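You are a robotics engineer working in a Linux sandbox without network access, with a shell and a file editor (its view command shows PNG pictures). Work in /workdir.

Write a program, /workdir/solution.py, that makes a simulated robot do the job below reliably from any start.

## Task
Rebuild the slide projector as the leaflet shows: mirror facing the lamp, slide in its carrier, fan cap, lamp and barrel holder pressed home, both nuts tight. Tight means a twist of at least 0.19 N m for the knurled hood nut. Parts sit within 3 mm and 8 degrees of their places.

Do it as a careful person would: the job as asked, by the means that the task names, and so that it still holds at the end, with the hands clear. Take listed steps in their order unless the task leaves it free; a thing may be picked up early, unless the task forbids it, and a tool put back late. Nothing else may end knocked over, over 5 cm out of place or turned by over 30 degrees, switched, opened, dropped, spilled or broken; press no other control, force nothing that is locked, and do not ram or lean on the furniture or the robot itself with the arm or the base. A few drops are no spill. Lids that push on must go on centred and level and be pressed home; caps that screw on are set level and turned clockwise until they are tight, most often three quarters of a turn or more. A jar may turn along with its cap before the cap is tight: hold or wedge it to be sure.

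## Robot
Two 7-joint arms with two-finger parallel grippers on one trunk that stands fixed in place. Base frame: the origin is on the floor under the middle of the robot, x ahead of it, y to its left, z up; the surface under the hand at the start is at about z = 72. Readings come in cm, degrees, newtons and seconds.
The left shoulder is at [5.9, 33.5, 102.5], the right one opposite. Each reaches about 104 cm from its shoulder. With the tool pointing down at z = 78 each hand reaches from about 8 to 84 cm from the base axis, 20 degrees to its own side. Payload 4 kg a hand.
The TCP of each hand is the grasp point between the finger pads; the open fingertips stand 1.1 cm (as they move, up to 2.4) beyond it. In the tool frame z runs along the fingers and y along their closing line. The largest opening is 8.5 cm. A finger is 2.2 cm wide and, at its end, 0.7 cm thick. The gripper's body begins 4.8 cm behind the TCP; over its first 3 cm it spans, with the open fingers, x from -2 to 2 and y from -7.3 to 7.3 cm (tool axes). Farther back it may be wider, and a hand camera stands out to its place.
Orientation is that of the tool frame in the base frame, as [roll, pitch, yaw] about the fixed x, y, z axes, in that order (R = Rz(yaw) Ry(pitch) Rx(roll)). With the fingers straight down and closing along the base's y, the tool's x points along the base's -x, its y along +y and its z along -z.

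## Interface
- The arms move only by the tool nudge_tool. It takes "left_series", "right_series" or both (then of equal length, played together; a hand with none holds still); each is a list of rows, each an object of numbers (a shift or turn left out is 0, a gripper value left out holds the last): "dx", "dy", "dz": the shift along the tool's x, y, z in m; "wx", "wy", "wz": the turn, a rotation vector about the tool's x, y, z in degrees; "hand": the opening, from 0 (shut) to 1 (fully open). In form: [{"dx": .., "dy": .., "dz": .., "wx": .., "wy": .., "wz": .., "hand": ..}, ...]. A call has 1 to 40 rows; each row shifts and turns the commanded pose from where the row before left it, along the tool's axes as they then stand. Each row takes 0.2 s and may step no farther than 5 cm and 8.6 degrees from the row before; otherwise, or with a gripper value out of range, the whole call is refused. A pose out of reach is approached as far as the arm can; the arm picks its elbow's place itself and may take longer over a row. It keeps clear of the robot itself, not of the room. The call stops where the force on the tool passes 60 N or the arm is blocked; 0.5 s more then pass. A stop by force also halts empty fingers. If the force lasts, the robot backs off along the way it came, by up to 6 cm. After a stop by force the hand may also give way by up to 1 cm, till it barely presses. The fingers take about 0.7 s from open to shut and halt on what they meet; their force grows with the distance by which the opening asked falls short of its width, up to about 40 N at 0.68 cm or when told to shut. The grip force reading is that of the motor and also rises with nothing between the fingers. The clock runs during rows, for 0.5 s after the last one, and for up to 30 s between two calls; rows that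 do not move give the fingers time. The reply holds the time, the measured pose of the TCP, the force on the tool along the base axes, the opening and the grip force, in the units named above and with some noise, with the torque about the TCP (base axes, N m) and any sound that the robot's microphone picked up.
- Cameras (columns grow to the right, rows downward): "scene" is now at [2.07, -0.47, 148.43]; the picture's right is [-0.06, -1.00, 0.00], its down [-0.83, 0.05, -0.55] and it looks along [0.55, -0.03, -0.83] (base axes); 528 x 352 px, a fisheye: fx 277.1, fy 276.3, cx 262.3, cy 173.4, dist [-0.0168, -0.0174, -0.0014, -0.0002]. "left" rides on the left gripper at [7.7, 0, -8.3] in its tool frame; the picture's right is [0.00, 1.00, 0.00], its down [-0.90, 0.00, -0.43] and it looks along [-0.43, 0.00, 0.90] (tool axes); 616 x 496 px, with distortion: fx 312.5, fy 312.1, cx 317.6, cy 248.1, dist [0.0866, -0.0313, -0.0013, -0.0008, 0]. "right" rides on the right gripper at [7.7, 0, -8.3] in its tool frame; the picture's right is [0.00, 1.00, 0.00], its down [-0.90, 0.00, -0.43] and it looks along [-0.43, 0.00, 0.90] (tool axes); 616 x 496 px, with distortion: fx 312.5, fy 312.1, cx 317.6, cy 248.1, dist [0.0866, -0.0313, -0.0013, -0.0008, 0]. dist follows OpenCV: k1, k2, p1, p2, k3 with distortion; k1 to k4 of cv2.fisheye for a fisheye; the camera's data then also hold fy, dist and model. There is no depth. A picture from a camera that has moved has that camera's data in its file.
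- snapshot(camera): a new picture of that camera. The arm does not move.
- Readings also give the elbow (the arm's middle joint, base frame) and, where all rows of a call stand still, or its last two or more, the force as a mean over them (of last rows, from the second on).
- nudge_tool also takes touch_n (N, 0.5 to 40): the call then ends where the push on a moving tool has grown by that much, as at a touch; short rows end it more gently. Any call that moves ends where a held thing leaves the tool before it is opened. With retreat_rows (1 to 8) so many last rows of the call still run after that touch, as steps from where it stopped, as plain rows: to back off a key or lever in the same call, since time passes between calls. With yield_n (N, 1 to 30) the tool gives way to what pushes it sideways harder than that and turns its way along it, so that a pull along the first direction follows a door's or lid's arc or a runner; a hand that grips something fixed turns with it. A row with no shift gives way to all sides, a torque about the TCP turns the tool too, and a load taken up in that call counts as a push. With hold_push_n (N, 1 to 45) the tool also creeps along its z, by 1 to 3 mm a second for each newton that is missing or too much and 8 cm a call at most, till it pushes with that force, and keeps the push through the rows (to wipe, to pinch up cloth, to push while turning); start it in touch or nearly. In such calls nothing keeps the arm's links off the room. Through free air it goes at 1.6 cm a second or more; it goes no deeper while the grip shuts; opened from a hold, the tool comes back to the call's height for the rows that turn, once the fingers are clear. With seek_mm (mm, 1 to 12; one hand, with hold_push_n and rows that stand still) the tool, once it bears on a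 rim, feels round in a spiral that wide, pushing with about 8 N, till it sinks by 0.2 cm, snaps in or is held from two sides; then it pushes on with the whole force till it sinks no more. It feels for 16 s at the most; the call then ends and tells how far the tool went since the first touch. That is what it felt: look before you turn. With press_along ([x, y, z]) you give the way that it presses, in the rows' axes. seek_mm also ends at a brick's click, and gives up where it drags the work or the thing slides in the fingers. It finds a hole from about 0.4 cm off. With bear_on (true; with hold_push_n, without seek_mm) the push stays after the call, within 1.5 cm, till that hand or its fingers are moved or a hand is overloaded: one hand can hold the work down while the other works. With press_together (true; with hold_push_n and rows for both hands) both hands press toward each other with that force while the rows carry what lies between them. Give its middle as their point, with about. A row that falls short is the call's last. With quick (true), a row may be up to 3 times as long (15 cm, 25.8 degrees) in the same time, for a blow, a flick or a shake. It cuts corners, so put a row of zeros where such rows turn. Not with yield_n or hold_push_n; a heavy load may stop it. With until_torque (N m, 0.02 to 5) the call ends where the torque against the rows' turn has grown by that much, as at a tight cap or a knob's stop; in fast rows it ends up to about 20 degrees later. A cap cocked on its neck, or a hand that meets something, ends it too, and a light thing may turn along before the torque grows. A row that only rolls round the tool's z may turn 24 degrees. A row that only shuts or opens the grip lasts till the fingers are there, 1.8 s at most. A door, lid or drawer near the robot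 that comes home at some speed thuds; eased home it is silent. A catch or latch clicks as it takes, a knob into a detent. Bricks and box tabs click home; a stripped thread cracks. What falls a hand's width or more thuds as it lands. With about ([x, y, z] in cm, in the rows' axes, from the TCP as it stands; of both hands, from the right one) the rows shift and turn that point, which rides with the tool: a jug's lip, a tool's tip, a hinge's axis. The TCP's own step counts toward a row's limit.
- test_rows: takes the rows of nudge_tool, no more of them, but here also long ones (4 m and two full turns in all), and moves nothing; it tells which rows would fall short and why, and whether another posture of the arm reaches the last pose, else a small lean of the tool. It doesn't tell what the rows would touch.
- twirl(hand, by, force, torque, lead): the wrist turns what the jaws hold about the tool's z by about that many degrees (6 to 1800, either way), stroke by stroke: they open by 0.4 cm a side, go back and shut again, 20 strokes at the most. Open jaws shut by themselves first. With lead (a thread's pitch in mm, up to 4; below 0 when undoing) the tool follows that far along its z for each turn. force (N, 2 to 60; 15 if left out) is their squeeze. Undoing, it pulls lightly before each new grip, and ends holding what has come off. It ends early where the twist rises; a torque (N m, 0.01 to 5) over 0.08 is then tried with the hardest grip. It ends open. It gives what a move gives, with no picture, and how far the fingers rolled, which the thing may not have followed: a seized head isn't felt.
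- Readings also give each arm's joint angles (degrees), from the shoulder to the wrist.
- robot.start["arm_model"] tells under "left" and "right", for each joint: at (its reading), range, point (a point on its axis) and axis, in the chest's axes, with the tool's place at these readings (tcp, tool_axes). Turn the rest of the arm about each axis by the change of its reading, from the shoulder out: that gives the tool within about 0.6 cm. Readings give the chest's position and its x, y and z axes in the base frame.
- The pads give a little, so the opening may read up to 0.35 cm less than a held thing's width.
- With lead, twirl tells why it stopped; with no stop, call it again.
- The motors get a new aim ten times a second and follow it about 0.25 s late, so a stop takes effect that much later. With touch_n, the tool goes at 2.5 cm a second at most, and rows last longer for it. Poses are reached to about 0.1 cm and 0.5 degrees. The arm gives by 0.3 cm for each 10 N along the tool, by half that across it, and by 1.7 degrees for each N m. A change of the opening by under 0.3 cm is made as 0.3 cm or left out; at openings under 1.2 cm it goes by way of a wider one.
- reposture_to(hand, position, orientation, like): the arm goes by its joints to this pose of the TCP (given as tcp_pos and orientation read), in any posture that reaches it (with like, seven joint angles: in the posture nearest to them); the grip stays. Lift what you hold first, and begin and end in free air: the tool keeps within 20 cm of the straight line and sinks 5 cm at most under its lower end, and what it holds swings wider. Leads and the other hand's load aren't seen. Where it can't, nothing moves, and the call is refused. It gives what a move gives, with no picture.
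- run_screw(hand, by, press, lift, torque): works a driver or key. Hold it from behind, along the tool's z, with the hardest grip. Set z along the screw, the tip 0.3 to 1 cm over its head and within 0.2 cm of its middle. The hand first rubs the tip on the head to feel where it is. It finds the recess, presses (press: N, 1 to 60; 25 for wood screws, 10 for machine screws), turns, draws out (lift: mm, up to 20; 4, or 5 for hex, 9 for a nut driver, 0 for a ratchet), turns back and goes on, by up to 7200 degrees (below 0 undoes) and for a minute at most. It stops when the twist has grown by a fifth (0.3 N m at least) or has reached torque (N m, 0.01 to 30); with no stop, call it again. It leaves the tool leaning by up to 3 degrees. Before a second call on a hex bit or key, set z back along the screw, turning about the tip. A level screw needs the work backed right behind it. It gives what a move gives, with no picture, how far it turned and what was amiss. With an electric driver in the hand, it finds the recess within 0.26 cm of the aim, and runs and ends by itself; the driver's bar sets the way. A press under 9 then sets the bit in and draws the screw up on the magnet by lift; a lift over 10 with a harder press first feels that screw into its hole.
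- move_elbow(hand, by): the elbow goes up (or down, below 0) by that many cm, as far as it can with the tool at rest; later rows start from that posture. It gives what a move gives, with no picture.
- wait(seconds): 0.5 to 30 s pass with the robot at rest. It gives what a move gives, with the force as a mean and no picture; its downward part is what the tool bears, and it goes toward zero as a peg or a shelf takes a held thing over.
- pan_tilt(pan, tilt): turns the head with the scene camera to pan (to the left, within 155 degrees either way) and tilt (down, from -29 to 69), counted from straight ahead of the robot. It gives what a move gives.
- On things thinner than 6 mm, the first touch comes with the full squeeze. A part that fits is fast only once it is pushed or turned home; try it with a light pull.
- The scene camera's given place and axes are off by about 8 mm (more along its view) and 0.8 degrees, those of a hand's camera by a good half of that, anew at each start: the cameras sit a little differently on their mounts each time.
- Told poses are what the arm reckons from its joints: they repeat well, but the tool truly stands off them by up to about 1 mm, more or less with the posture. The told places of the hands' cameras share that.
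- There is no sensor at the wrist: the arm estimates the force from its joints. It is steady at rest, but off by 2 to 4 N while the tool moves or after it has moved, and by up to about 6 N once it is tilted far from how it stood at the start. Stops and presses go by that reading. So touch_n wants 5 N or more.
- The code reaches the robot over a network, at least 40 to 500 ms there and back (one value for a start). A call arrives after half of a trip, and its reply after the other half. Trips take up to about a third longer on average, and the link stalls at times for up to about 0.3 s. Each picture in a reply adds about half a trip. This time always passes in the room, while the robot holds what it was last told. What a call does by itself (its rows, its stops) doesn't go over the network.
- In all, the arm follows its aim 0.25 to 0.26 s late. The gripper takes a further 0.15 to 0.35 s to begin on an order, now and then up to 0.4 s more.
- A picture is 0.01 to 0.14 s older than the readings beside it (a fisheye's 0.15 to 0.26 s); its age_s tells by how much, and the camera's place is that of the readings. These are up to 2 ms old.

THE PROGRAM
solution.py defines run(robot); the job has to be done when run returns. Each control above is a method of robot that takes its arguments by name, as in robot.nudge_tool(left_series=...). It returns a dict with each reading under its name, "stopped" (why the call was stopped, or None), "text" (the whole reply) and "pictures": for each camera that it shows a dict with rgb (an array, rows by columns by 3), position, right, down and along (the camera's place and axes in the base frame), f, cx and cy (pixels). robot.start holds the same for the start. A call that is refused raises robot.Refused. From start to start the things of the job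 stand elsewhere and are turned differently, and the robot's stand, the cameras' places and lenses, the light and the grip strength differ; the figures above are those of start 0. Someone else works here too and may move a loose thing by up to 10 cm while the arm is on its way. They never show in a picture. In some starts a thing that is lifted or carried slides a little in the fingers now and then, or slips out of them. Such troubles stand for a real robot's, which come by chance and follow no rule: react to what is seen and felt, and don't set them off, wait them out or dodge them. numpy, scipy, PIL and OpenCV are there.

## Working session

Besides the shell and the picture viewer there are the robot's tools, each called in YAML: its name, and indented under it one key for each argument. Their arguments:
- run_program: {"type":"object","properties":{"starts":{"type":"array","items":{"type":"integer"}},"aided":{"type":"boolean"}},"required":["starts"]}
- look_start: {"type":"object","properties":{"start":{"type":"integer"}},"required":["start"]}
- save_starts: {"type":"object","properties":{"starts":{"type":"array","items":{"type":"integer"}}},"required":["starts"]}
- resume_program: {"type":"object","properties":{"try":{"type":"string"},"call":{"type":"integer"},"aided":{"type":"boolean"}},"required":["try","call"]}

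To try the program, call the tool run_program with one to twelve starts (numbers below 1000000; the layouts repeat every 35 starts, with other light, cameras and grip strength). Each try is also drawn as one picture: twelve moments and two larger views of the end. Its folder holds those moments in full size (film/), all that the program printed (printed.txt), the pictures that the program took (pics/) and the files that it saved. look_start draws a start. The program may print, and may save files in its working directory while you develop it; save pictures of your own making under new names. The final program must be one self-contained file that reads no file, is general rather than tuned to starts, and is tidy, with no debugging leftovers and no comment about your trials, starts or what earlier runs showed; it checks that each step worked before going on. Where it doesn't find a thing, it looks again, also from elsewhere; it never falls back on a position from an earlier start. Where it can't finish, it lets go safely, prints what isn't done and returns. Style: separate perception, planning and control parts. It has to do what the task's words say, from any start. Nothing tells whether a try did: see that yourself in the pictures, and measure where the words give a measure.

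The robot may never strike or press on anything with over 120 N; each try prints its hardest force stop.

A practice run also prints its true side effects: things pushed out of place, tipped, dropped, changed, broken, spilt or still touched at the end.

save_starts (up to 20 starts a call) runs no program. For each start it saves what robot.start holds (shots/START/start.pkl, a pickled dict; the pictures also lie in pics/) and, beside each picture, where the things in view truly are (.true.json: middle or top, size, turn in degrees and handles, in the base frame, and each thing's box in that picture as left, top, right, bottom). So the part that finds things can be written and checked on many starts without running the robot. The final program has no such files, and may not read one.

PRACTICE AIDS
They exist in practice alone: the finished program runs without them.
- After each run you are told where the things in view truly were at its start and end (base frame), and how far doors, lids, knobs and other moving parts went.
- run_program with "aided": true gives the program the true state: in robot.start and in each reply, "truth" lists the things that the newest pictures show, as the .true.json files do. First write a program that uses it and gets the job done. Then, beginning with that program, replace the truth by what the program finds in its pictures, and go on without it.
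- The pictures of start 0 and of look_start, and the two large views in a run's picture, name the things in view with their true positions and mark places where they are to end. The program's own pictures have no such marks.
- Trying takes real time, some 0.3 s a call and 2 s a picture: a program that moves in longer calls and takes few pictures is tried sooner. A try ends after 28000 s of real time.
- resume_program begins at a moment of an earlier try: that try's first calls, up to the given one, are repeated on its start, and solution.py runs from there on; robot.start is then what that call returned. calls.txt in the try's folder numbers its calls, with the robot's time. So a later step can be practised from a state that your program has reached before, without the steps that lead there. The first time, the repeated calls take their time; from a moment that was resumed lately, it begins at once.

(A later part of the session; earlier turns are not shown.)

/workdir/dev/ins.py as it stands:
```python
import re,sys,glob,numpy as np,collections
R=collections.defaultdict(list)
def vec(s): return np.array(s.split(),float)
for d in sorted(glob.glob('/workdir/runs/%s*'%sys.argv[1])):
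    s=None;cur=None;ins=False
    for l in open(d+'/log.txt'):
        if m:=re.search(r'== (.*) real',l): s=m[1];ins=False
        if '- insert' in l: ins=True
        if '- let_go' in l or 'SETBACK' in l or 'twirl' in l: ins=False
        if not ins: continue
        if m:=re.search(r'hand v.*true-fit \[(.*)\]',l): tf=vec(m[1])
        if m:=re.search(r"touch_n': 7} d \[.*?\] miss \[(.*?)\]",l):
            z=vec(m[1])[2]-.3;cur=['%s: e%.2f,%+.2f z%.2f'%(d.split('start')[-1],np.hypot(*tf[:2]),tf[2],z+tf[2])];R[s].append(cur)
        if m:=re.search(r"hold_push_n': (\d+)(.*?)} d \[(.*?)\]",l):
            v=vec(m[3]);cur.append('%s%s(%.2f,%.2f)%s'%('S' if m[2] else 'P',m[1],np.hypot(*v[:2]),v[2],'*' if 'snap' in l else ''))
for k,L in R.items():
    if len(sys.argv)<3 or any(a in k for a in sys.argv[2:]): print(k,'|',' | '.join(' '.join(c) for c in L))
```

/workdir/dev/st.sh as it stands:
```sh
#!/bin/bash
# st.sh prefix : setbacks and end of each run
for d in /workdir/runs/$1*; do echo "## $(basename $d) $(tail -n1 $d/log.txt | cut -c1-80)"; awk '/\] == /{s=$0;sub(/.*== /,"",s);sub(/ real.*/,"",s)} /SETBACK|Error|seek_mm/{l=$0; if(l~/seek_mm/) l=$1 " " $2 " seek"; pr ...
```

run_program:
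  starts: [3,4,7,8,11,12,13,14,15,16]
  aided: true

```text
start 3: the program ran to its end; ended at 1825 s after 861 calls; force stops 0; side effects: none; picture: runs/023_start3/film.png
truly, at the start (base frame, cm): lamp mirror middle [53.1, 40.3, 75.7], turned -106.0 degrees; brass-framed lens middle [50.5, 31.4, 75.7], turned -106.0 degrees; green heat filter middle [54.0, 43.3, 75.7], turned -106.0 degrees; steel-framed lens middle [51.4, 34.4, 75.7], turned -106.0 degrees; fan wheel middle [41.3, -16.9, 73.2], turned 102.0 degrees; slide carrier middle [41.4, 4.3, 74.3], turned 158.0 degrees; colour slide middle [52.2, 37.3, 75.7], turned -106.0 degrees; lens barrel middle [57.0, -20.9, 75.2], turned -152.0 degrees; lamp hood middle [73.3, 17.7, 76.9], turned 98.0 degrees; fan cap middle [69.0, 3.3, 72.6], turned -88.0 degrees; projector lamp middle [66.1, -21.9, 74.2], turned -108.0 degrees; barrel holder middle [75.7, 2.2, 72.7], turned 97.0 degrees; knurled hood nut middle [82.2, -28.0, 72.7], turned -95.0 degrees; knurled hood nut middle [76.1, -6.4, 72.7], turned 164.0 degrees; lens rack middle [52.2, 37.3, 73.3], turned -106.0 degrees; projector base middle [59.3, 6.8, 77.9], turned -90.0 degrees
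truly, at the end (base frame, cm): slide carrier middle [59.5, 0.0, 77.3], turned 90.0 degrees; lens barrel middle [59.5, -4.9, 78.5], turned -90.0 degrees; lamp hood middle [59.5, 11.1, 79.9], turned -90.0 degrees; barrel holder middle [59.5, -4.4, 78.6], turned -90.0 degrees; knurled hood nut middle [62.9, 17.8, 83.6], turned 169.0 degrees; knurled hood nut middle [56.1, 17.8, 83.6], turned -55.0 degrees; glass globe middle [56.2, -51.0, 78.8], turned -90.0 degrees; lock lever middle [54.0, 52.4, 74.1], turned -90.0 degrees; lock bolt middle [54.0, 62.4, 74.8], turned -90.0 degrees; globe gasket middle [56.2, -41.2, 74.2], turned -90.0 degrees; lens rack middle [52.2, 37.3, 73.3], turned -106.0 degrees; lock parts board middle [59.5, 57.5, 72.9], turned -90.0 degrees; wire guard middle [66.0, -46.0, 79.7], turned -90.0 degrees; light base middle [61.8, -66.0, 75.9], turned -90.0 degrees; light parts board middle [61.2, -66.0, 73.6], turned -90.0 degrees
Setback: the slide carrier does not go in.
The projector is rebuilt.

start 4: the program ran to its end; ended at 1783 s after 796 calls; force stops 0; side effects: none; picture: runs/023_start4/film.png
truly, at the start (base frame, cm): lamp mirror middle [51.2, 38.2, 75.7], turned -120.0 degrees; brass-framed lens middle [46.5, 30.2, 75.7], turned -120.0 degrees; green heat filter middle [52.8, 40.9, 75.7], turned -120.0 degrees; steel-framed lens middle [48.1, 32.8, 75.7], turned -120.0 degrees; fan wheel middle [66.1, -31.0, 73.2], turned 24.0 degrees; slide carrier middle [59.6, -31.2, 74.3], turned 152.0 degrees; colour slide middle [49.7, 35.5, 75.7], turned -120.0 degrees; lens barrel middle [74.4, 6.9, 74.2], turned -50.0 degrees; lamp hood middle [74.3, 30.3, 76.9], turned 106.0 degrees; fan cap middle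 [78.8, -4.9, 72.6], turned -159.0 degrees; projector lamp middle [69.5, -4.5, 73.2], turned 85.0 degrees; barrel holder middle [77.8, -17.5, 73.7], turned 27.0 degrees; knurled hood nut middle [56.1, -25.1, 73.7], turned 97.0 degrees; knurled hood nut middle [58.0, -12.6, 73.7], turned -86.0 degrees; lens rack middle [49.7, 35.5, 73.3], turned -120.0 degrees; lock lever middle [54.0, 52.3, 74.1], turned -90.0 degrees
truly, at the end (base frame, cm): slide carrier middle [59.5, 0.0, 77.3], turned -90.0 degrees; colour slide middle [59.5, 0.0, 78.5], turned -90.0 degrees; lens barrel middle [59.5, -4.9, 78.5], turned -90.0 degrees; lamp hood middle [59.5, 10.9, 79.9], turned -90.0 degrees; barrel holder middle [59.5, -4.4, 78.6], turned -90.0 degrees; knurled hood nut middle [56.1, 17.8, 83.6], turned -110.0 degrees; glass globe middle [56.2, -51.0, 78.8], turned -90.0 degrees; lock lever middle [54.0, 52.3, 74.1], turned -90.0 degrees; lens rack middle [49.6, 35.5, 73.3], turned -120.0 degrees; lock bolt middle [54.0, 62.4, 74.8], turned -90.0 degrees; globe gasket middle [56.2, -41.2, 74.2], turned -90.0 degrees; lock parts board middle [59.5, 57.5, 72.9], turned -90.0 degrees; wire guard middle [66.0, -46.0, 79.7], turned -90.0 degrees; light base middle [61.8, -66.0, 75.9], turned -90.0 degrees; light parts board middle [61.2, -66.0, 73.6], turned -90.0 degrees
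Setback: the slide does not go in.
The projector is rebuilt.

start 7: the program ran to its end; ended at 1884 s after 754 calls; force stops 0; side effects: none; picture: runs/023_start7/film.png
truly, at the start (base frame, cm): lamp mirror middle [54.9, 38.2, 75.7], turned -101.0 degrees; brass-framed lens middle [53.1, 29.0, 75.7], turned -101.0 degrees; green heat filter middle [55.5, 41.2, 75.7], turned -101.0 degrees; steel-framed lens middle [53.7, 32.1, 75.7], turned -101.0 degrees; fan wheel middle [57.3, -31.1, 73.2], turned -65.0 degrees; slide carrier middle [72.4, 12.9, 74.3], turned 127.0 degrees; colour slide middle [54.3, 35.1, 75.7], turned -101.0 degrees; lens barrel middle [65.8, -4.9, 74.2], turned -82.0 degrees; lamp hood middle [73.0, 39.2, 76.9], turned 5.0 degrees; fan cap middle [65.7, 1.0, 72.6], turned 103.0 degrees; projector lamp middle [71.4, -6.7, 73.2], turned 86.0 degrees; barrel holder middle [55.9, -16.8, 73.7], turned 25.0 degrees; knurled hood nut middle [66.2, -17.1, 73.7], turned -61.0 degrees; lens rack middle [54.3, 35.1, 73.3], turned -101.0 degrees; lock lever middle [49.0, 52.3, 74.1], turned -90.0 degrees; post cap middle [54.5, 51.5, 73.6], turned -90.0 degrees
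truly, at the end (base frame, cm): steel-framed lens middle [54.5, 2.9, 78.5], turned -90.0 degrees; slide carrier middle [54.5, 0.0, 77.3], turned 90.0 degrees; colour slide middle [54.5, 0.1, 78.5], turned -90.0 degrees; lens barrel middle [54.6, -4.9, 78.5], turned -90.0 degrees; lamp hood middle [54.4, 11.0, 79.9], turned -90.0 degrees; barrel holder middle [54.5, -4.4, 78.6], turned -90.0 degrees; knurled hood nut middle [51.1, 17.8, 83.6], turned -84.0 degrees; knurled hood nut middle [57.9, 17.8, 83.6], turned 16.0 degrees; glass globe middle [51.2, -51.0, 78.8], turned -90.0 degrees; lock lever middle [49.0, 52.3, 74.1], turned -90.0 degrees; globe gasket middle [51.2, -41.2, 74.2], turned -90.0 degrees; lock bolt middle [49.0, 62.4, 74.8], turned -90.0 degrees; wire guard middle [61.0, -46.0, 79.7], turned -90.0 degrees; lock parts board middle [54.5, 57.5, 72.9], turned -90.0 degrees; light base middle [56.8, -66.0, 75.9], turned -90.0 degrees; lens rack middle [54.3, 35.1, 73.3], turned -101.0 degrees
Setback: the right arm stopped on its way.
The projector is rebuilt.

start 8: the program ran to its end; ended at 1575 s after 693 calls; force stops 0; side effects: none; picture: runs/023_start8/film.png
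truly, at the start (base frame, cm): lamp mirror middle [51.0, 27.4, 75.7], turned -75.0 degrees; brass-framed lens middle [53.4, 18.4, 75.7], turned -75.0 degrees; green heat filter middle [50.2, 30.4, 75.7], turned -75.0 degrees; steel-framed lens middle [52.6, 21.4, 75.7], turned -75.0 degrees; fan wheel middle [40.6, -6.3, 73.2], turned -153.0 degrees; slide carrier middle [39.9, -43.8, 74.3], turned 126.0 degrees; colour slide middle [51.8, 24.4, 75.7], turned -75.0 degrees; lens barrel middle [44.9, -19.6, 74.2], turned -126.0 degrees; lamp hood middle [68.0, 15.7, 76.9], turned 99.0 degrees; fan cap middle [36.3, -26.5, 72.6], turned 165.0 degrees; projector lamp middle [68.9, -5.3, 73.2], turned -168.0 degrees; barrel holder middle [50.4, -37.4, 73.4], turned -121.0 degrees; knurled hood nut middle [53.7, -23.9, 73.7], turned -124.0 degrees; knurled hood nut middle [73.5, -14.6, 72.7], turned -66.0 degrees; lens rack middle [51.8, 24.4, 73.3], turned -75.0 degrees; projector base middle [54.3, -3.3, 77.9], turned -90.0 degrees
truly, at the end (base frame, cm): slide carrier middle [54.5, -10.0, 77.3], turned 90.0 degrees; colour slide middle [54.5, -10.0, 78.5], turned -90.0 degrees; lens barrel middle [54.4, -15.0, 78.5], turned -90.0 degrees; lamp hood middle [54.6, 1.0, 79.9], turned -90.0 degrees; barrel holder middle [54.5, -14.4, 78.6], turned -90.0 degrees; knurled hood nut middle [51.1, 7.8, 83.6], turned -117.0 degrees; knurled hood nut middle [57.9, 7.8, 83.6], turned -74.0 degrees; glass globe middle [51.2, -61.0, 78.8], turned -90.0 degrees; lock bolt middle [49.0, 52.4, 74.8], turned -90.0 degrees; globe gasket middle [51.2, -51.2, 74.2], turned -90.0 degrees; lock lever middle [49.0, 42.3, 74.1], turned -90.0 degrees; lock parts board middle [54.5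, 47.5, 72.9], turned -90.0 degrees; wire guard middle [61.0, -56.0, 79.7], turned -90.0 degrees; lock plate middle [52.8, 70.0, 76.1], turned -90.0 degrees; lens rack middle [51.8, 24.4, 73.3], turned -75.0 degrees; light base middle [56.8, -76.0, 75.9], turned -90.0 degrees
The projector is rebuilt.

start 11: the program ran to its end; ended at 554 s after 192 calls; force stops 0; side effects: none; picture: runs/023_start11/film.png
truly, at the start (base frame, cm): lamp mirror middle [53.6, 23.4, 75.7], turned -111.0 degrees; brass-framed lens middle [50.2, 14.7, 75.7], turned -111.0 degrees; green heat filter middle [54.7, 26.3, 75.7], turned -111.0 degrees; steel-framed lens middle [51.3, 17.6, 75.7], turned -111.0 degrees; fan wheel middle [67.0, -1.6, 73.2], turned 5.0 degrees; slide carrier middle [68.1, -21.1, 74.3], turned -92.0 degrees; colour slide middle [52.5, 20.5, 75.7], turned -111.0 degrees; lens barrel middle [78.5, -44.8, 74.2], turned -5.0 degrees; lamp hood middle [65.1, 21.5, 76.9], turned -90.0 degrees; fan cap middle [61.6, -33.4, 73.6], turned 33.0 degrees; projector lamp middle [66.4, -48.8, 73.2], turned 116.0 degrees; barrel holder middle [74.6, -29.8, 73.1], turned -105.0 degrees; knurled hood nut middle [36.9, -13.3, 72.7], turned 56.0 degrees; knurled hood nut middle [43.2, -9.0, 72.7], turned -32.0 degrees; projector base middle [54.3, -8.2, 77.9], turned -90.0 degrees; lens rack middle [52.5, 20.5, 73.3], turned -111.0 degrees
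truly, at the end (base frame, cm): lamp mirror middle [53.6, 23.4, 75.7], turned -111.0 degrees; brass-framed lens middle [50.2, 14.7, 75.7], turned -111.0 degrees; green heat filter middle [54.7, 26.3, 75.7], turned -111.0 degrees; steel-framed lens middle [51.3, 17.6, 75.7], turned -111.0 degrees; fan wheel middle [54.5, 1.8, 77.4], turned 45.0 degrees; slide carrier middle [68.1, -21.1, 74.3], turned -92.0 degrees; colour slide middle [52.5, 20.5, 75.7], turned -111.0 degrees; lens barrel middle [78.5, -44.8, 74.2], turned -5.0 degrees; lamp hood middle [65.1, 21.5, 76.9], turned -90.0 degrees; fan cap middle [54.5, 1.8, 79.3], turned 64.0 degrees; projector lamp middle [66.4, -48.8, 73.2], turned 116.0 degrees; barrel holder middle [74.6, -29.8, 73.1], turned -105.0 degrees; knurled hood nut middle [36.9, -13.3, 72.7], turned 56.0 degrees; knurled hood nut middle [43.2, -9.0, 72.7], turned -32.0 degrees; lock bolt middle [49.0, 47.4, 74.8], turned -90.0 degrees; glass globe middle [51.2, -66.0, 78.8], turned -90.0 degrees
Setback: there is no way to take hold of the lamp.
Setback: there is no way to take hold of the lamp.
Setback: there is no way to take hold of the lamp.
Setback: there is no way to take hold of the lamp.
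Setback: there is no way to take hold of the lamp.
Setback: there is no way to take hold of the lamp.
Not done: lamp, mirror, brass-framed lens, green heat filter, steel-framed lens, hood, hood nut, hood nut, slide carrier, slide, lens barrel, barrel holder.

start 12: the program ran to its end; ended at 1582 s after 632 calls; force stops 0; side effects: none; picture: runs/023_start12/film.png
truly, at the start (base frame, cm): lamp mirror middle [54.7, 32.9, 75.7], turned -104.0 degrees; brass-framed lens middle [52.5, 23.9, 75.7], turned -104.0 degrees; green heat filter middle [55.5, 35.9, 75.7], turned -104.0 degrees; steel-framed lens middle [53.3, 26.9, 75.7], turned -104.0 degrees; fan wheel middle [35.2, -15.1, 73.2], turned -12.0 degrees; slide carrier middle [68.6, -11.3, 74.3], turned 99.0 degrees; colour slide middle [54.0, 29.9, 75.7], turned -104.0 degrees; lens barrel middle [52.6, -35.6, 74.2], turned 4.0 degrees; lamp hood middle [74.3, 30.7, 76.9], turned -143.0 degrees; fan cap middle [66.3, 8.9, 72.6], turned -73.0 degrees; projector lamp middle [44.5, -34.4, 73.2], turned -92.0 degrees; barrel holder middle [71.9, -1.5, 72.7], turned 143.0 degrees; knurled hood nut middle [61.6, -21.6, 73.7], turned 118.0 degrees; knurled hood nut middle [72.5, -37.3, 72.7], turned 14.0 degrees; projector base middle [54.3, 1.8, 77.9], turned -90.0 degrees; projector parts board middle [61.0, -24.2, 73.4], turned -90.0 degrees
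truly, at the end (base frame, cm): slide carrier middle [54.5, -5.0, 77.3], turned 90.0 degrees; colour slide middle [54.6, -5.1, 78.5], turned -90.0 degrees; lens barrel middle [54.4, -9.8, 78.5], turned -90.0 degrees; lamp hood middle [54.6, 6.0, 79.9], turned -90.0 degrees; barrel holder middle [54.5, -9.4, 78.6], turned -90.0 degrees; knurled hood nut middle [57.9, 12.8, 83.6], turned 35.0 degrees; knurled hood nut middle [51.1, 12.8, 83.6], turned 32.0 degrees; glass globe middle [51.2, -56.0, 78.8], turned -90.0 degrees; lock lever middle [49.0, 47.4, 74.1], turned -90.0 degrees; lock bolt middle [49.0, 57.4, 74.8], turned -90.0 degrees; globe gasket middle [51.2, -46.2, 74.2], turned -90.0 degrees; lock parts board middle [54.5, 52.5, 72.9], turned -90.0 degrees; wire guard middle [61.0, -51.0, 79.7], turned -90.0 degrees; lens rack middle [54.0, 29.9, 73.3], turned -104.0 degrees; light base middle [56.8, -71.0, 75.9], turned -90.0 degrees; lock plate middle [52.8, 75.0, 76.1], turned -90.0 degrees
The projector is rebuilt.

start 13: the program ran to its end; ended at 1730 s after 721 calls; force stops 0; side effects: none; picture: runs/023_start13/film.png
truly, at the start (base frame, cm): lamp mirror middle [55.3, 33.2, 75.7], turned -111.0 degrees; brass-framed lens middle [52.1, 24.5, 75.7], turned -111.0 degrees; green heat filter middle [56.4, 36.1, 75.7], turned -111.0 degrees; steel-framed lens middle [53.1, 27.4, 75.7], turned -111.0 degrees; fan wheel middle [46.8, -29.7, 73.2], turned 180.0 degrees; slide carrier middle [44.1, -1.8, 74.3], turned -93.0 degrees; colour slide middle [54.2, 30.3, 75.7], turned -111.0 degrees; lens barrel middle [60.9, -20.3, 75.2], turned 1.0 degrees; lamp hood middle [74.2, 27.8, 76.9], turned -82.0 degrees; fan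 cap middle [73.1, 13.2, 72.6], turned 159.0 degrees; projector lamp middle [77.4, 2.9, 73.2], turned -145.0 degrees; barrel holder middle [64.8, -33.4, 73.3], turned -88.0 degrees; knurled hood nut middle [47.6, -12.7, 72.7], turned 55.0 degrees; lens rack middle [54.2, 30.3, 73.3], turned -111.0 degrees; lock lever middle [54.0, 47.3, 74.1], turned -90.0 degrees; projector base middle [59.3, 1.7, 77.9], turned -90.0 degrees
truly, at the end (base frame, cm): slide carrier middle [59.5, -5.1, 77.3], turned -90.0 degrees; colour slide middle [59.6, -5.1, 78.5], turned -90.0 degrees; lens barrel middle [59.4, -9.9, 78.5], turned -90.0 degrees; lamp hood middle [59.4, 6.0, 79.9], turned -90.0 degrees; barrel holder middle [59.5, -9.4, 78.6], turned -90.0 degrees; glass globe middle [56.2, -56.0, 78.8], turned -90.0 degrees; lock lever middle [54.0, 47.3, 74.1], turned -90.0 degrees; lock bolt middle [54.0, 57.4, 74.8], turned -90.0 degrees; globe gasket middle [56.2, -46.2, 74.2], turned -90.0 degrees; lock parts board middle [59.5, 52.5, 72.9], turned -90.0 degrees; wire guard middle [66.0, -51.0, 79.7], turned -90.0 degrees; lens rack middle [54.2, 30.3, 73.3], turned -111.0 degrees; light base middle [61.8, -71.0, 75.9], turned -90.0 degrees; lock plate middle [57.8, 75.0, 76.1], turned -90.0 degrees
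Setback: the right arm stopped on its way.
The projector is rebuilt.

start 14: the program ran to its end; ended at 1746 s after 671 calls; force stops 0; side effects: none; picture: runs/023_start14/film.png
truly, at the start (base frame, cm): lamp mirror middle [51.2, 19.7, 75.7], turned -96.0 degrees; brass-framed lens middle [50.1, 10.5, 75.7], turned -96.0 degrees; green heat filter middle [51.5, 22.8, 75.7], turned -96.0 degrees; steel-framed lens middle [50.5, 13.5, 75.7], turned -96.0 degrees; fan wheel middle [66.6, -1.6, 73.2], turned -39.0 degrees; slide carrier middle [68.8, -48.5, 72.7], turned 22.0 degrees; colour slide middle [50.8, 16.6, 75.7], turned -96.0 degrees; lens barrel middle [79.8, -37.1, 74.2], turned -171.0 degrees; lamp hood middle [75.0, 18.9, 76.9], turned -177.0 degrees; fan cap middle [42.1, -9.2, 72.6], turned 12.0 degrees; projector lamp middle [40.8, -26.9, 73.2], turned -131.0 degrees; barrel holder middle [66.7, -17.2, 72.7], turned -56.0 degrees; knurled hood nut middle [63.3, -30.4, 73.7], turned -132.0 degrees; knurled hood nut middle [52.0, -29.8, 73.7], turned 69.0 degrees; projector base middle [54.3, -8.2, 77.9], turned -90.0 degrees; projector parts board middle [58.7, -35.6, 73.4], turned -93.0 degrees
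truly, at the end (base frame, cm): slide carrier middle [54.6, -15.0, 77.3], turned 90.0 degrees; colour slide middle [54.6, -15.0, 78.5], turned -90.0 degrees; lens barrel middle [54.4, -19.9, 78.5], turned -90.0 degrees; lamp hood middle [54.5, -4.0, 79.9], turned -90.0 degrees; barrel holder middle [54.5, -19.4, 78.6], turned -90.0 degrees; knurled hood nut middle [58.0, 2.8, 83.6], turned -109.0 degrees; knurled hood nut middle [51.2, 2.8, 83.6], turned 65.0 degrees; lock bolt middle [49.0, 47.4, 74.8], turned -90.0 degrees; glass globe middle [51.2, -66.0, 78.8], turned -90.0 degrees; globe gasket middle [51.2, -56.2, 74.2], turned -90.0 degrees; lock lever middle [49.0, 37.4, 74.1], turned -90.0 degrees; lock parts board middle [54.5, 42.5, 72.9], turned -90.0 degrees; lock plate middle [52.8, 65.0, 76.1], turned -90.0 degrees; post cap middle [54.5, 36.5, 73.6], turned -90.0 degrees; wire guard middle [61.0, -61.0, 79.7], turned -90.0 degrees; projector parts board middle [58.7, -35.6, 73.4], turned -93.0 degrees
The projector is rebuilt.

start 15: the program ran to its end; ended at 2206 s after 835 calls; force stops 0; side effects: none; picture: runs/023_start15/film.png
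truly, at the start (base frame, cm): lamp mirror middle [51.9, 31.1, 75.7], turned -71.0 degrees; brass-framed lens middle [55.0, 22.3, 75.7], turned -71.0 degrees; green heat filter middle [50.9, 34.0, 75.7], turned -71.0 degrees; steel-framed lens middle [53.9, 25.3, 75.7], turned -71.0 degrees; fan wheel middle [70.9, -4.6, 73.2], turned 49.0 degrees; slide carrier middle [64.4, -3.4, 74.3], turned -15.0 degrees; colour slide middle [52.9, 28.2, 75.7], turned -71.0 degrees; lens barrel middle [69.6, -15.4, 74.2], turned -8.0 degrees; lamp hood middle [77.6, 21.0, 76.9], turned 59.0 degrees; fan cap middle [58.7, -42.2, 72.6], turned 15.0 degrees; projector lamp middle [65.0, -42.7, 73.2], turned 29.0 degrees; barrel holder middle [71.3, -29.7, 75.7], turned 81.0 degrees; knurled hood nut middle [41.7, 1.6, 72.7], turned 169.0 degrees; knurled hood nut middle [37.3, -35.6, 72.7], turned 2.0 degrees; lock lever middle [49.0, 42.3, 74.1], turned -90.0 degrees; post cap middle [54.5, 41.5, 73.6], turned -90.0 degrees
truly, at the end (base frame, cm): slide carrier middle [54.6, -10.0, 77.3], turned -90.0 degrees; colour slide middle [54.6, -9.9, 78.5], turned -90.0 degrees; lens barrel middle [54.6, -14.8, 78.5], turned -90.0 degrees; lamp hood middle [54.4, 1.0, 79.9], turned -90.0 degrees; barrel holder middle [54.5, -14.4, 78.6], turned 90.0 degrees; knurled hood nut middle [51.1, 7.8, 83.6], turned 132.0 degrees; glass globe middle [51.2, -61.0, 78.8], turned -90.0 degrees; lock bolt middle [49.0, 52.4, 74.8], turned -90.0 degrees; lock lever middle [49.0, 42.3, 74.1], turned -90.0 degrees; globe gasket middle [51.2, -51.2, 74.2], turned -90.0 degrees; lock parts board middle [54.5, 47.5, 72.9], turned -90.0 degrees; wire guard middle [61.0, -56.0, 79.7], turned -90.0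 degrees; lock plate middle [52.8, 70.0, 76.1], turned -90.0 degrees; lens rack middle [52.9, 28.2, 73.3], turned -71.0 degrees; light base middle [56.8, -76.0, 75.9], turned -90.0 degrees; red cross-head screwdriver middle [67.8, 50.0, 73.5], turned -90.0 degrees
Setback: the right arm stopped on its way.
Setback: the barrel holder does not go in.
Setback: the right arm stopped on its way.
The projector is rebuilt.

start 16: the program ran to its end; ended at 1553 s after 636 calls; force stops 0; side effects: none; picture: runs/023_start16/film.png
truly, at the start (base frame, cm): lamp mirror middle [46.2, 15.7, 75.7], turned -107.0 degrees; brass-framed lens middle [43.5, 6.8, 75.7], turned -107.0 degrees; green heat filter middle [47.1, 18.6, 75.7], turned -107.0 degrees; steel-framed lens middle [44.4, 9.7, 75.7], turned -107.0 degrees; fan wheel middle [41.2, -20.2, 73.2], turned -102.0 degrees; slide carrier middle [69.9, -20.3, 74.3], turned -106.0 degrees; colour slide middle [45.3, 12.7, 75.7], turned -107.0 degrees; lens barrel middle [62.3, -34.7, 75.2], turned 9.0 degrees; lamp hood middle [73.9, 18.4, 76.9], turned -13.0 degrees; fan cap middle [63.7, -24.6, 72.6], turned 10.0 degrees; projector lamp middle [77.8, -47.7, 73.2], turned -146.0 degrees; barrel holder middle [53.0, -45.4, 73.7], turned 85.0 degrees; knurled hood nut middle [68.1, -15.6, 72.7], turned 12.0 degrees; knurled hood nut middle [42.9, -34.5, 72.7], turned 161.0 degrees; lens rack middle [45.3, 12.7, 73.3], turned -107.0 degrees; lock lever middle [49.0, 32.4, 74.1], turned -90.0 degrees
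truly, at the end (base frame, cm): colour slide middle [54.7, -19.9, 78.5], turned -90.0 degrees; lens barrel middle [54.7, -24.8, 78.5], turned -90.0 degrees; lamp hood middle [54.6, -8.9, 79.9], turned -90.0 degrees; barrel holder middle [54.7, -24.4, 78.6], turned -90.0 degrees; knurled hood nut middle [57.9, -2.1, 83.6], turned -10.0 degrees; knurled hood nut middle [51.1, -2.2, 83.6], turned 137.0 degrees; lock bolt middle [49.0, 42.4, 74.8], turned -90.0 degrees; globe gasket middle [51.2, -61.2, 74.2], turned -90.0 degrees; lock plate middle [52.8, 60.0, 76.1], turned -90.0 degrees; glass globe middle [51.2, -71.0, 78.8], turned -90.0 degrees; lock lever middle [49.0, 32.4, 74.1], turned -90.0 degrees; lock parts board middle [54.5, 37.5, 72.9], turned -90.0 degrees; wire guard middle [61.0, -66.0, 79.7], turned -90.0 degrees; projector parts board middle [61.0, -39.2, 73.4], turned -90.0 degrees; lock cover middle [67.2, 63.0, 75.9], turned -90.0 degrees; steel lock wheel middle [50.0, 79.0, 74.0], turned -150.0 degrees
The projector is rebuilt.
```

```bash
cd /workdir; dev/st.sh 023 8 | grep -v "refused"; python3 dev/ins.py 023; grep -h -B1 "stopped on its way" runs/023*/log.txt | sed 's/  */ /g' | cut -c1-230
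```

```text
## 023_start11 [192 554] END real 453
   lamp: [135 260] !! SETBACK there is no way to take hold of the lamp
   lamp: [146 311] !! SETBACK there is no way to take hold of the lamp
   lamp: [157 363] !! SETBACK there is no way to take hold of the lamp
   lamp: [168 414] !! SETBACK there is no way to take hold of the lamp
   lamp: [179 466] !! SETBACK there is no way to take hold of the lamp
   lamp: [190 520] !! SETBACK there is no way to take hold of the lamp
## 023_start12 [632 1582] END real 767
## 023_start13 [721 1730] END real 900
   fan wheel: [64 156] !! SETBACK the right arm stopped on its way
## 023_start14 [671 1746] END real 876
## 023_start15 [835 2205] END real 1160
   hood nut: [438 1201] !! SETBACK the right arm stopped on its way
   barrel holder: [748 2016] !! SETBACK the barrel holder does not go in
   barrel holder: [779 2080] !! SETBACK the right arm stopped on its way
## 023_start16 [636 1553] END real 807
## 023_start3 [860 1825] END real 1061
   slide carrier: [661 1476] !! SETBACK the slide carrier does not go in
## 023_start4 [796 1783] END real 1005
   slide: [639 1482] !! SETBACK the slide does not go in
## 023_start7 [754 1884] END real 986
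   hood nut: [490 1178] !! SETBACK the right arm stopped on its way
## 023_start8 [693 1575] END real 811
fan wheel | 11: e0.06,+0.06 z0.02 | 12: e0.05,-0.05 z-0.07 | 13: e0.04,+0.06 z0.02 | 14: e0.11,+0.09 z3.09 P14(0.02,-3.10) | 15: e0.08,+0.08 z0.02 | 16: e0.04,+0.01 z-0.03 | 3: e0.04,-0.02 z0.00 | 4: e0.06,-0.01 z0.01 | 7: e0.09,+0.06 z0.00 | 8: e0.04,-0.00 z0.01
fan cap | 11: e0.05,+0.04 z0.12 P14(0.05,-0.10)* | 12: e0.05,-0.02 z0.61 P14(0.09,-0.72)* | 13: e0.09,-0.01 z0.07 P14(0.04,-0.10)* | 14: e0.12,+0.11 z0.04 P14(0.03,-0.04) | 15: e0.04,+0.07 z0.22 P14(0.03,-0.14)* | 16: e0.05,+0.06 z0.17 P14(0.04,-0.12)* | 3: e0.05,-0.07 z0.08 P14(0.05,-0.12)* | 4: e0.05,+0.03 z0.16 P14(0.03,-0.14)* | 7: e0.10,-0.05 z0.11 P14(0.02,-0.10)* | 8: e0.06,-0.03 z0.12 P14(0.04,-0.14)*
lamp | 12: e0.04,-0.04 z0.80 P14(0.02,-0.34) | 13: e0.03,-0.02 z0.96 P14(0.01,-0.10) | 13: e0.05,-0.05 z0.96 P14(0.03,-0.16) | 13: e0.08,-0.05 z0.98 P14(0.12,-0.20) | 13: e0.04,-0.07 z0.91 P14(0.01,-0.02) | 13: e0.03,+0.02 z0.68 P14(0.02,-0.14) | 14: e0.03,-0.03 z0.61 P14(0.05,-0.20) | 15: e0.06,-0.23 z0.55 P14(0.00,-0.10) | 15: e0.05,-0.16 z0.56 P14(0.01,-0.13) | 16: e0.08,-0.01 z0.97 P14(0.07,-0.14) | 16: e0.03,-0.06 z0.79 P14(0.04,-0.16) | 16: e0.10,-0.01 z1.02 P14(0.03,-0.01) | 16: e0.07,-0.01 z1.00 P14(0.04,-0.01) | 16: e0.08,+0.03 z1.05 P14(0.01,-0.01) | 16: e0.05,-0.02 z0.83 P14(0.06,-0.31) | 4: e0.02,-0.00 z0.62 P14(0.01,-0.20) | 7: e0.26,-0.28 z0.36 P14(0.05,-0.12) | 8: e0.08,-0.12 z0.45 P14(0.04,-0.12)
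mirror | 12: e0.03,+0.04 z0.01 | 13: e0.10,+0.03 z-0.13 | 14: e0.04,-0.03 z-0.08 | 15: e0.21,-0.00 z-0.06 | 16: e0.09,+0.16 z1.79 P14(0.05,-1.78) | 3: e0.10,+0.04 z-0.04 | 4: e0.04,+0.14 z0.09 | 7: e0.05,-0.00 z-0.02 | 8: e0.11,+0.06 z-0.07
brass-framed lens | 12: e0.08,-0.07 z-0.05 | 13: e0.01,-0.10 z-0.12 | 14: e0.12,-0.07 z-0.01 | 15: e0.15,+0.00 z0.00 | 16: e0.05,-0.01 z-0.01 | 3: e0.02,-0.05 z-0.08 | 4: e0.05,+0.04 z0.03 | 7: e0.05,-0.03 z-0.05 | 8: e0.04,-0.10 z-0.11
green heat filter | 12: e0.05,+0.04 z-0.02 | 13: e0.02,-0.08 z-0.08 | 14: e0.07,+0.06 z-0.04 | 15: e0.12,-0.05 z-0.08 | 16: e0.05,-0.07 z-0.02 | 3: e0.04,-0.03 z-0.07 | 4: e0.10,+0.03 z0.02 | 7: e0.10,-0.10 z-0.12 | 8: e0.07,-0.05 z-0.05
steel-framed lens | 12: e0.03,-0.07 z-0.08 | 13: e0.09,-0.16 z-0.10 | 14: e0.11,-0.14 z-0.08 | 15: e0.14,-0.08 z-0.09 | 16: e0.13,-0.06 z-0.03 | 3: e0.01,-0.02 z0.01 | 4: e0.05,+0.01 z0.05 | 7: e0.08,-0.13 z-0.09 | 8: e0.07,-0.08 z-0.07
hood | 12: e0.10,-0.03 z0.00 | 13: e0.04,-0.10 z0.49 P14(0.07,-0.05) | 13: e0.09,-0.11 z-0.01 | 14: e0.18,-0.14 z-0.05 | 15: e0.08,-0.07 z0.03 | 16: e0.15,-0.03 z0.00 | 3: e0.06,-0.11 z0.11 | 4: e0.04,-0.06 z0.05 | 7: e0.08,-0.12 z-0.06 | 8: e0.07,-0.07 z0.06
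hood nut | 12: e0.08,+0.01 z0.71 P14(0.01,-0.02) | 12: e0.04,+0.00 z0.72 P14(0.01,0.00) | 13: e0.05,+0.02 z0.63 P14(0.01,-0.01) | 13: e0.04,-0.05 z0.64 P14(0.00,0.00) | 14: e0.02,-0.01 z0.64 P14(0.01,-0.01) | 14: e0.03,+0.04 z0.74 P14(0.01,-0.04) | 15: e0.13,-0.06 z0.63 P14(0.01,-0.01) | 15: e0.07,+0.02 z0.67 P14(0.01,0.00) | 16: e0.05,-0.03 z0.71 P14(0.01,-0.01) | 16: e0.08,+0.14 z0.84 P14(0.00,-0.18) | 3: e0.07,+0.04 z0.45 P14(0.00,-0.01) | 3: e0.03,-0.05 z0.64 P14(0.01,-0.02) | 4: e0.04,+0.08 z0.69 P14(0.01,0.00) | 4: e0.04,+0.07 z0.73 P14(0.01,0.00) | 7: e0.06,+0.01 z0.55 P14(0.01,-0.01) | 7: e0.09,+0.03 z0.61 P14(0.01,0.00) | 8: e0.08,-0.10 z0.93 P14(0.20,-0.33) | 8: e0.14,+0.01 z1.01 P14(0.10,-0.06) | 8: e0.16,-0.04 z0.96 P14(0.09,-0.05) | 8: e0.11,-0.09 z0.64 P14(0.01,-0.01)
slide carrier | 12: e0.15,+0.05 z0.04 | 13: e0.09,-0.01 z0.02 | 14: e0.06,-0.02 z0.24 | 15: e0.09,-0.08 z0.01 | 16: e0.09,+0.06 z0.10 | 3: e0.13,-0.43 z0.07 P14(0.02,-0.04) | 3: e0.16,-0.34 z2.25 P14(0.24,-0.11) | 3: e0.09,-0.36 z2.13 P14(0.15,-2.11) | 3: e0.07,-0.32 z2.23 P14(0.28,-0.10) | 3: e0.04,-0.32 z2.18 P14(0.11,-0.06) | 3: e0.06,-0.33 z2.18 P14(0.22,-0.13) | 3: e0.04,-0.34 z2.18 P14(0.24,-0.09) | 3: e0.06,-0.34 z0.55 P14(0.05,-0.53) | 3: e0.09,-0.27 z0.79 P14(0.04,-0.12) | 3: e0.08,-0.30 z2.22 P14(0.28,-0.12) | 3: e0.08,-0.36 z0.67 P14(0.03,-0.13) | 3: e0.04,-0.28 z2.25 P14(0.17,-0.07) | 3: e0.06,-0.36 z2.17 P14(0.09,0.00) | 3: e0.07,-0.29 z2.10 P14(0.16,-1.69) | 3: e0.03,-0.27 z2.06 P14(0.14,-0.10) | 3: e0.06,-0.06 z0.01 | 4: e0.04,-0.03 z0.04 | 7: e0.08,-0.15 z-0.07 | 8: e0.07,+0.00 z0.05
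slide | 12: e0.04,-0.03 z0.16 | 13: e0.04,-0.07 z0.03 | 14: e0.07,-0.11 z0.04 | 15: e0.13,-0.13 z0.02 | 16: e0.02,-0.08 z0.06 | 3: e0.12,-0.09 z0.08 | 4: e0.22,-0.42 z3.72 P14(0.06,-0.04) | 4: e0.15,-0.39 z3.77 P14(0.11,-0.08) | 4: e0.13,-0.37 z3.75 P14(0.05,-0.04) | 4: e0.16,-0.37 z3.76 P14(0.02,-0.03) | 4: e0.14,-0.39 z3.75 P14(0.05,-0.03) | 4: e0.18,-0.40 z3.72 P14(0.03,-0.04) | 4: e0.11,-0.37 z3.75 P14(0.13,-0.06) | 4: e0.16,-0.36 z3.75 P14(0.09,-0.04) | 4: e0.07,-0.37 z3.71 P14(0.16,-0.06) | 4: e0.07,+0.06 z3.75 P14(0.05,-0.03) | 4: e0.06,+0.04 z3.73 P14(0.13,-0.01) | 4: e0.03,+0.00 z3.70 P14(0.13,-0.02) | 4: e0.05,+0.02 z3.73 P14(0.06,-0.04) | 4: e0.02,+0.02 z3.71 P14(0.02,-0.03) | 4: e0.06,+0.03 z3.75 P14(0.06,-0.05) | 4: e0.04,-0.08 z0.07 | 7: e0.07,-0.19 z-0.03 | 8: e0.06,-0.04 z0.07 | 8: e0.09,-0.15 z0.02
lens barrel | 12: e0.04,-0.18 z-0.12 | 13: e0.01,+0.03 z-0.02 | 14: e0.06,-0.01 z-0.04 | 15: e0.04,-0.09 z-0.02 | 16: e0.07,-0.10 z-0.05 | 3: e0.04,-0.07 z-0.02 | 4: e0.03,-0.03 z-0.05 | 7: e0.03,-0.12 z-0.13 | 8: e0.09,-0.12 z-0.02
barrel holder | 12: e0.04,+0.08 z0.60 P14(0.02,-0.11) | 13: e0.15,+0.05 z0.56 P14(0.05,-0.49)* | 14: e0.09,+0.08 z1.18 P14(0.11,-1.16)* | 15: e0.24,+0.14 z1.17 P14(0.05,-0.03) | 15: e0.25,+0.16 z1.19 P14(0.06,-0.02) | 15: e0.15,+0.16 z1.18 P14(0.08,-0.04) | 15: e0.24,+0.20 z1.23 P14(0.06,-0.04) | 15: e0.20,+0.20 z1.22 P14(0.03,-0.01) | 15: e0.17,+0.17 z1.17 P14(0.06,-0.02) | 15: e0.24,+0.21 z1.20 P14(0.09,-0.05) | 15: e0.07,+0.16 z1.20 P14(0.05,-0.02) | 15: e0.10,+0.18 z1.17 P14(0.06,-0.04) | 15: e0.14,+0.23 z1.21 P14(0.07,-0.01) | 15: e0.11,+0.19 z1.13 P14(0.07,-0.04) | 15: e0.07,+0.23 z1.21 P14(0.05,-0.02) | 15: e0.04,+0.19 z1.17 P14(0.01,-0.01) | 15: e0.13,+0.23 z1.14 P14(0.04,-0.01) | 15: e0.14,+0.22 z1.15 P14(0.17,-0.07) | 15: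 e0.06,-0.06 z0.58 P14(0.05,-0.14) | 16: e0.10,-0.01 z0.59 P14(0.02,-0.07) | 3: e0.04,+0.06 z0.82 P14(0.04,-0.38) | 4: e0.12,+0.04 z0.62 P14(0.02,-0.12) | 7: e0.05,+0.03 z0.68 P14(0.02,-0.61)* | 8: e0.02,+0.01 z0.96 P14(0.02,-0.50)
[64 156] r repost 0 d [5.06 4.56 0.88] miss [ -7.66 -36.92 0.93 0.72 -0.17 40.21] F [-2.6 -0.2 -0.2] gap 0.0 the held thing left the tool; the commanded pose is now the heard=thud
[64 156] !! SETBACK the right arm stopped on its way
--
[438 1201] r repost 0 d [1.64 1.14 0.35] miss [-12.32 -42.24 0.33 -0.4 -0.41 115.33] F [ 1. -0.4 0.6] gap 0.0 the held thing left the tool; the commanded pose is now the heard=thud
[438 1201] !! SETBACK the right arm stopped on its way
--
[779 2080] r repost 0 d [ 0.74 -14.73 -3.01] miss [ -2.5 8.84 -3. -29.68 -3.48 13.97] F [ 1. 1. -0.5] gap 3.64 the held thing left the tool; the commanded pose is now the 
[779 2080] !! SETBACK the right arm stopped on its way
--
[490 1178] r repost 0 d [ -0.49 1.07 -10.56] miss [-0.47 1.04 2.47 0.2 -0.07 0.39] F [-2.7 0.4 -3.5] gap 0.0 the held thing left the tool; the commanded pose is now the 
[490 1178] !! SETBACK the right arm stopped on its way
```

```bash
cd /workdir && ls src dev && wc -l src/*.py && cat dev/build.sh && cat dev/ls.py && cat dev/lv.py
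```

```text
dev:
ba0.py
base.pkl
base2.pkl
base3.pkl
build.sh
cam.py
core.py
cs.pkl
cs.py
cs2.py
dbg.py
dimfit.py
e1.py
e2.py
e3.py
e4.py
ed.py
fitbase.py
fitbase3.py
fitboard.py
fitfing.py
fitparts.py
fitparts2.py
fitparts3.py
fp.py
gt.pkl
gt.py
ins.py
lg.sh
lib0.py
ls.py
lv.py
m.png
m1.png
mont.py
ortho.py
r.png
resume.txt
src_021
src_022
st.sh
sv.py
t.py
t1.py
t2.py
t3.py
t4.py
t5.py
tab.py
tab.txt
tp.py
ts.py

src:
00_head.py
10_geometry.py
20_shapes.py
30_edges.py
35_colours.py
40_search.py
45_world.py
50_kinematics.py
55_ways.py
60_grasps.py
70_arm.py
75_rig.py
80_hands.py
90_job.py
   22 src/00_head.py
  210 src/10_geometry.py
  230 src/20_shapes.py
  240 src/30_edges.py
  109 src/35_colours.py
  262 src/40_search.py
   42 src/45_world.py
   83 src/50_kinematics.py
  118 src/55_ways.py
  191 src/60_grasps.py
  103 src/70_arm.py
  140 src/75_rig.py
  178 src/80_hands.py
  118 src/90_job.py
 2046 total
#!/bin/bash
# build.sh [extra files] -> solution.py ; always also dev/core.py (importable)
cd /workdir; cat src/*.py > dev/core.py; cat dev/core.py "$@" > solution.py
from lv import *
class FakeArm:
    def __init__(s,start,side,parked):
        chest=pose_of(start["chest position"],np.transpose(start["chest axes"]))
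        s.kinematics=Kinematics(start["arm_model"][side],chest);s.side=side;s.parked=parked;s.outward=np.sign(s.kinematics.points[1,1]);s.joints=np.zeros(7)
def ls(run,n):
    st=pickle.load(open(f'/workdir/runs/{run}/state{n}.pkl','rb'));w=World()
    T=[w.bench,w.leaflet,w.base,w.board,w.rack,*w.parts];w.level=st['level']
    for t,(p,c) in zip(T,st['things']): t.pose,t.carrier=p,None if c is None else T[c]
    return w,[FakeArm(st['start'],s,a[2]) for s,a in zip(('left','right'),st['arms'])],STEPS[st['step']]
def ln(T): return 'lean %.0f cam %+.1f hd %.0f'%(angle_between(T[:3,2],-Z),T[2,0],np.degrees(np.arctan2(T[1,0],T[0,0])))
def show(t): return t and (t.arm.side,round(float(t.cost),1),float(t.width),ln(t.start@inverse(t.hold)),ln(t.goal@inverse(t.hold)),t.goal[:3,3].round(1),t.goal[2,:3].round(1))
from sv import *
KN={k.name:k for k in (BENCH,LEAFLET,BASE,BOARD,RACK,HOOD,*PLATES,WHEEL,CARRIER,HOLDER,LAMP,BARREL,CAP,NUT)}
def lv(run,n):
    """view, world, raw of a logged look"""
    p=pickle.load(open(f'/workdir/runs/{run}/v{n}.pkl','rb'));c=Camera();c.mount=p['mount'];c.table_rgb=p['table']
    v=View(dict(p['pic'],rgb=np.ascontiguousarray(cv2.imread(f'/workdir/runs/{run}/v{n}.png')[...,::-1])),c,p['tool'],p['gap']);v.name=n
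    w=World();w.level=p['level']
    for name,T in p['world']:
        t=next(t for t in [w.bench,w.leaflet,w.base,w.board,w.rack,*w.parts] if t.kind.name==name and t.pose is None);t.pose=T
    return v,w,p
def thing(w,name): return next(t for t in [w.base,w.board,w.rack,*w.parts] if t.kind.name==name)
```

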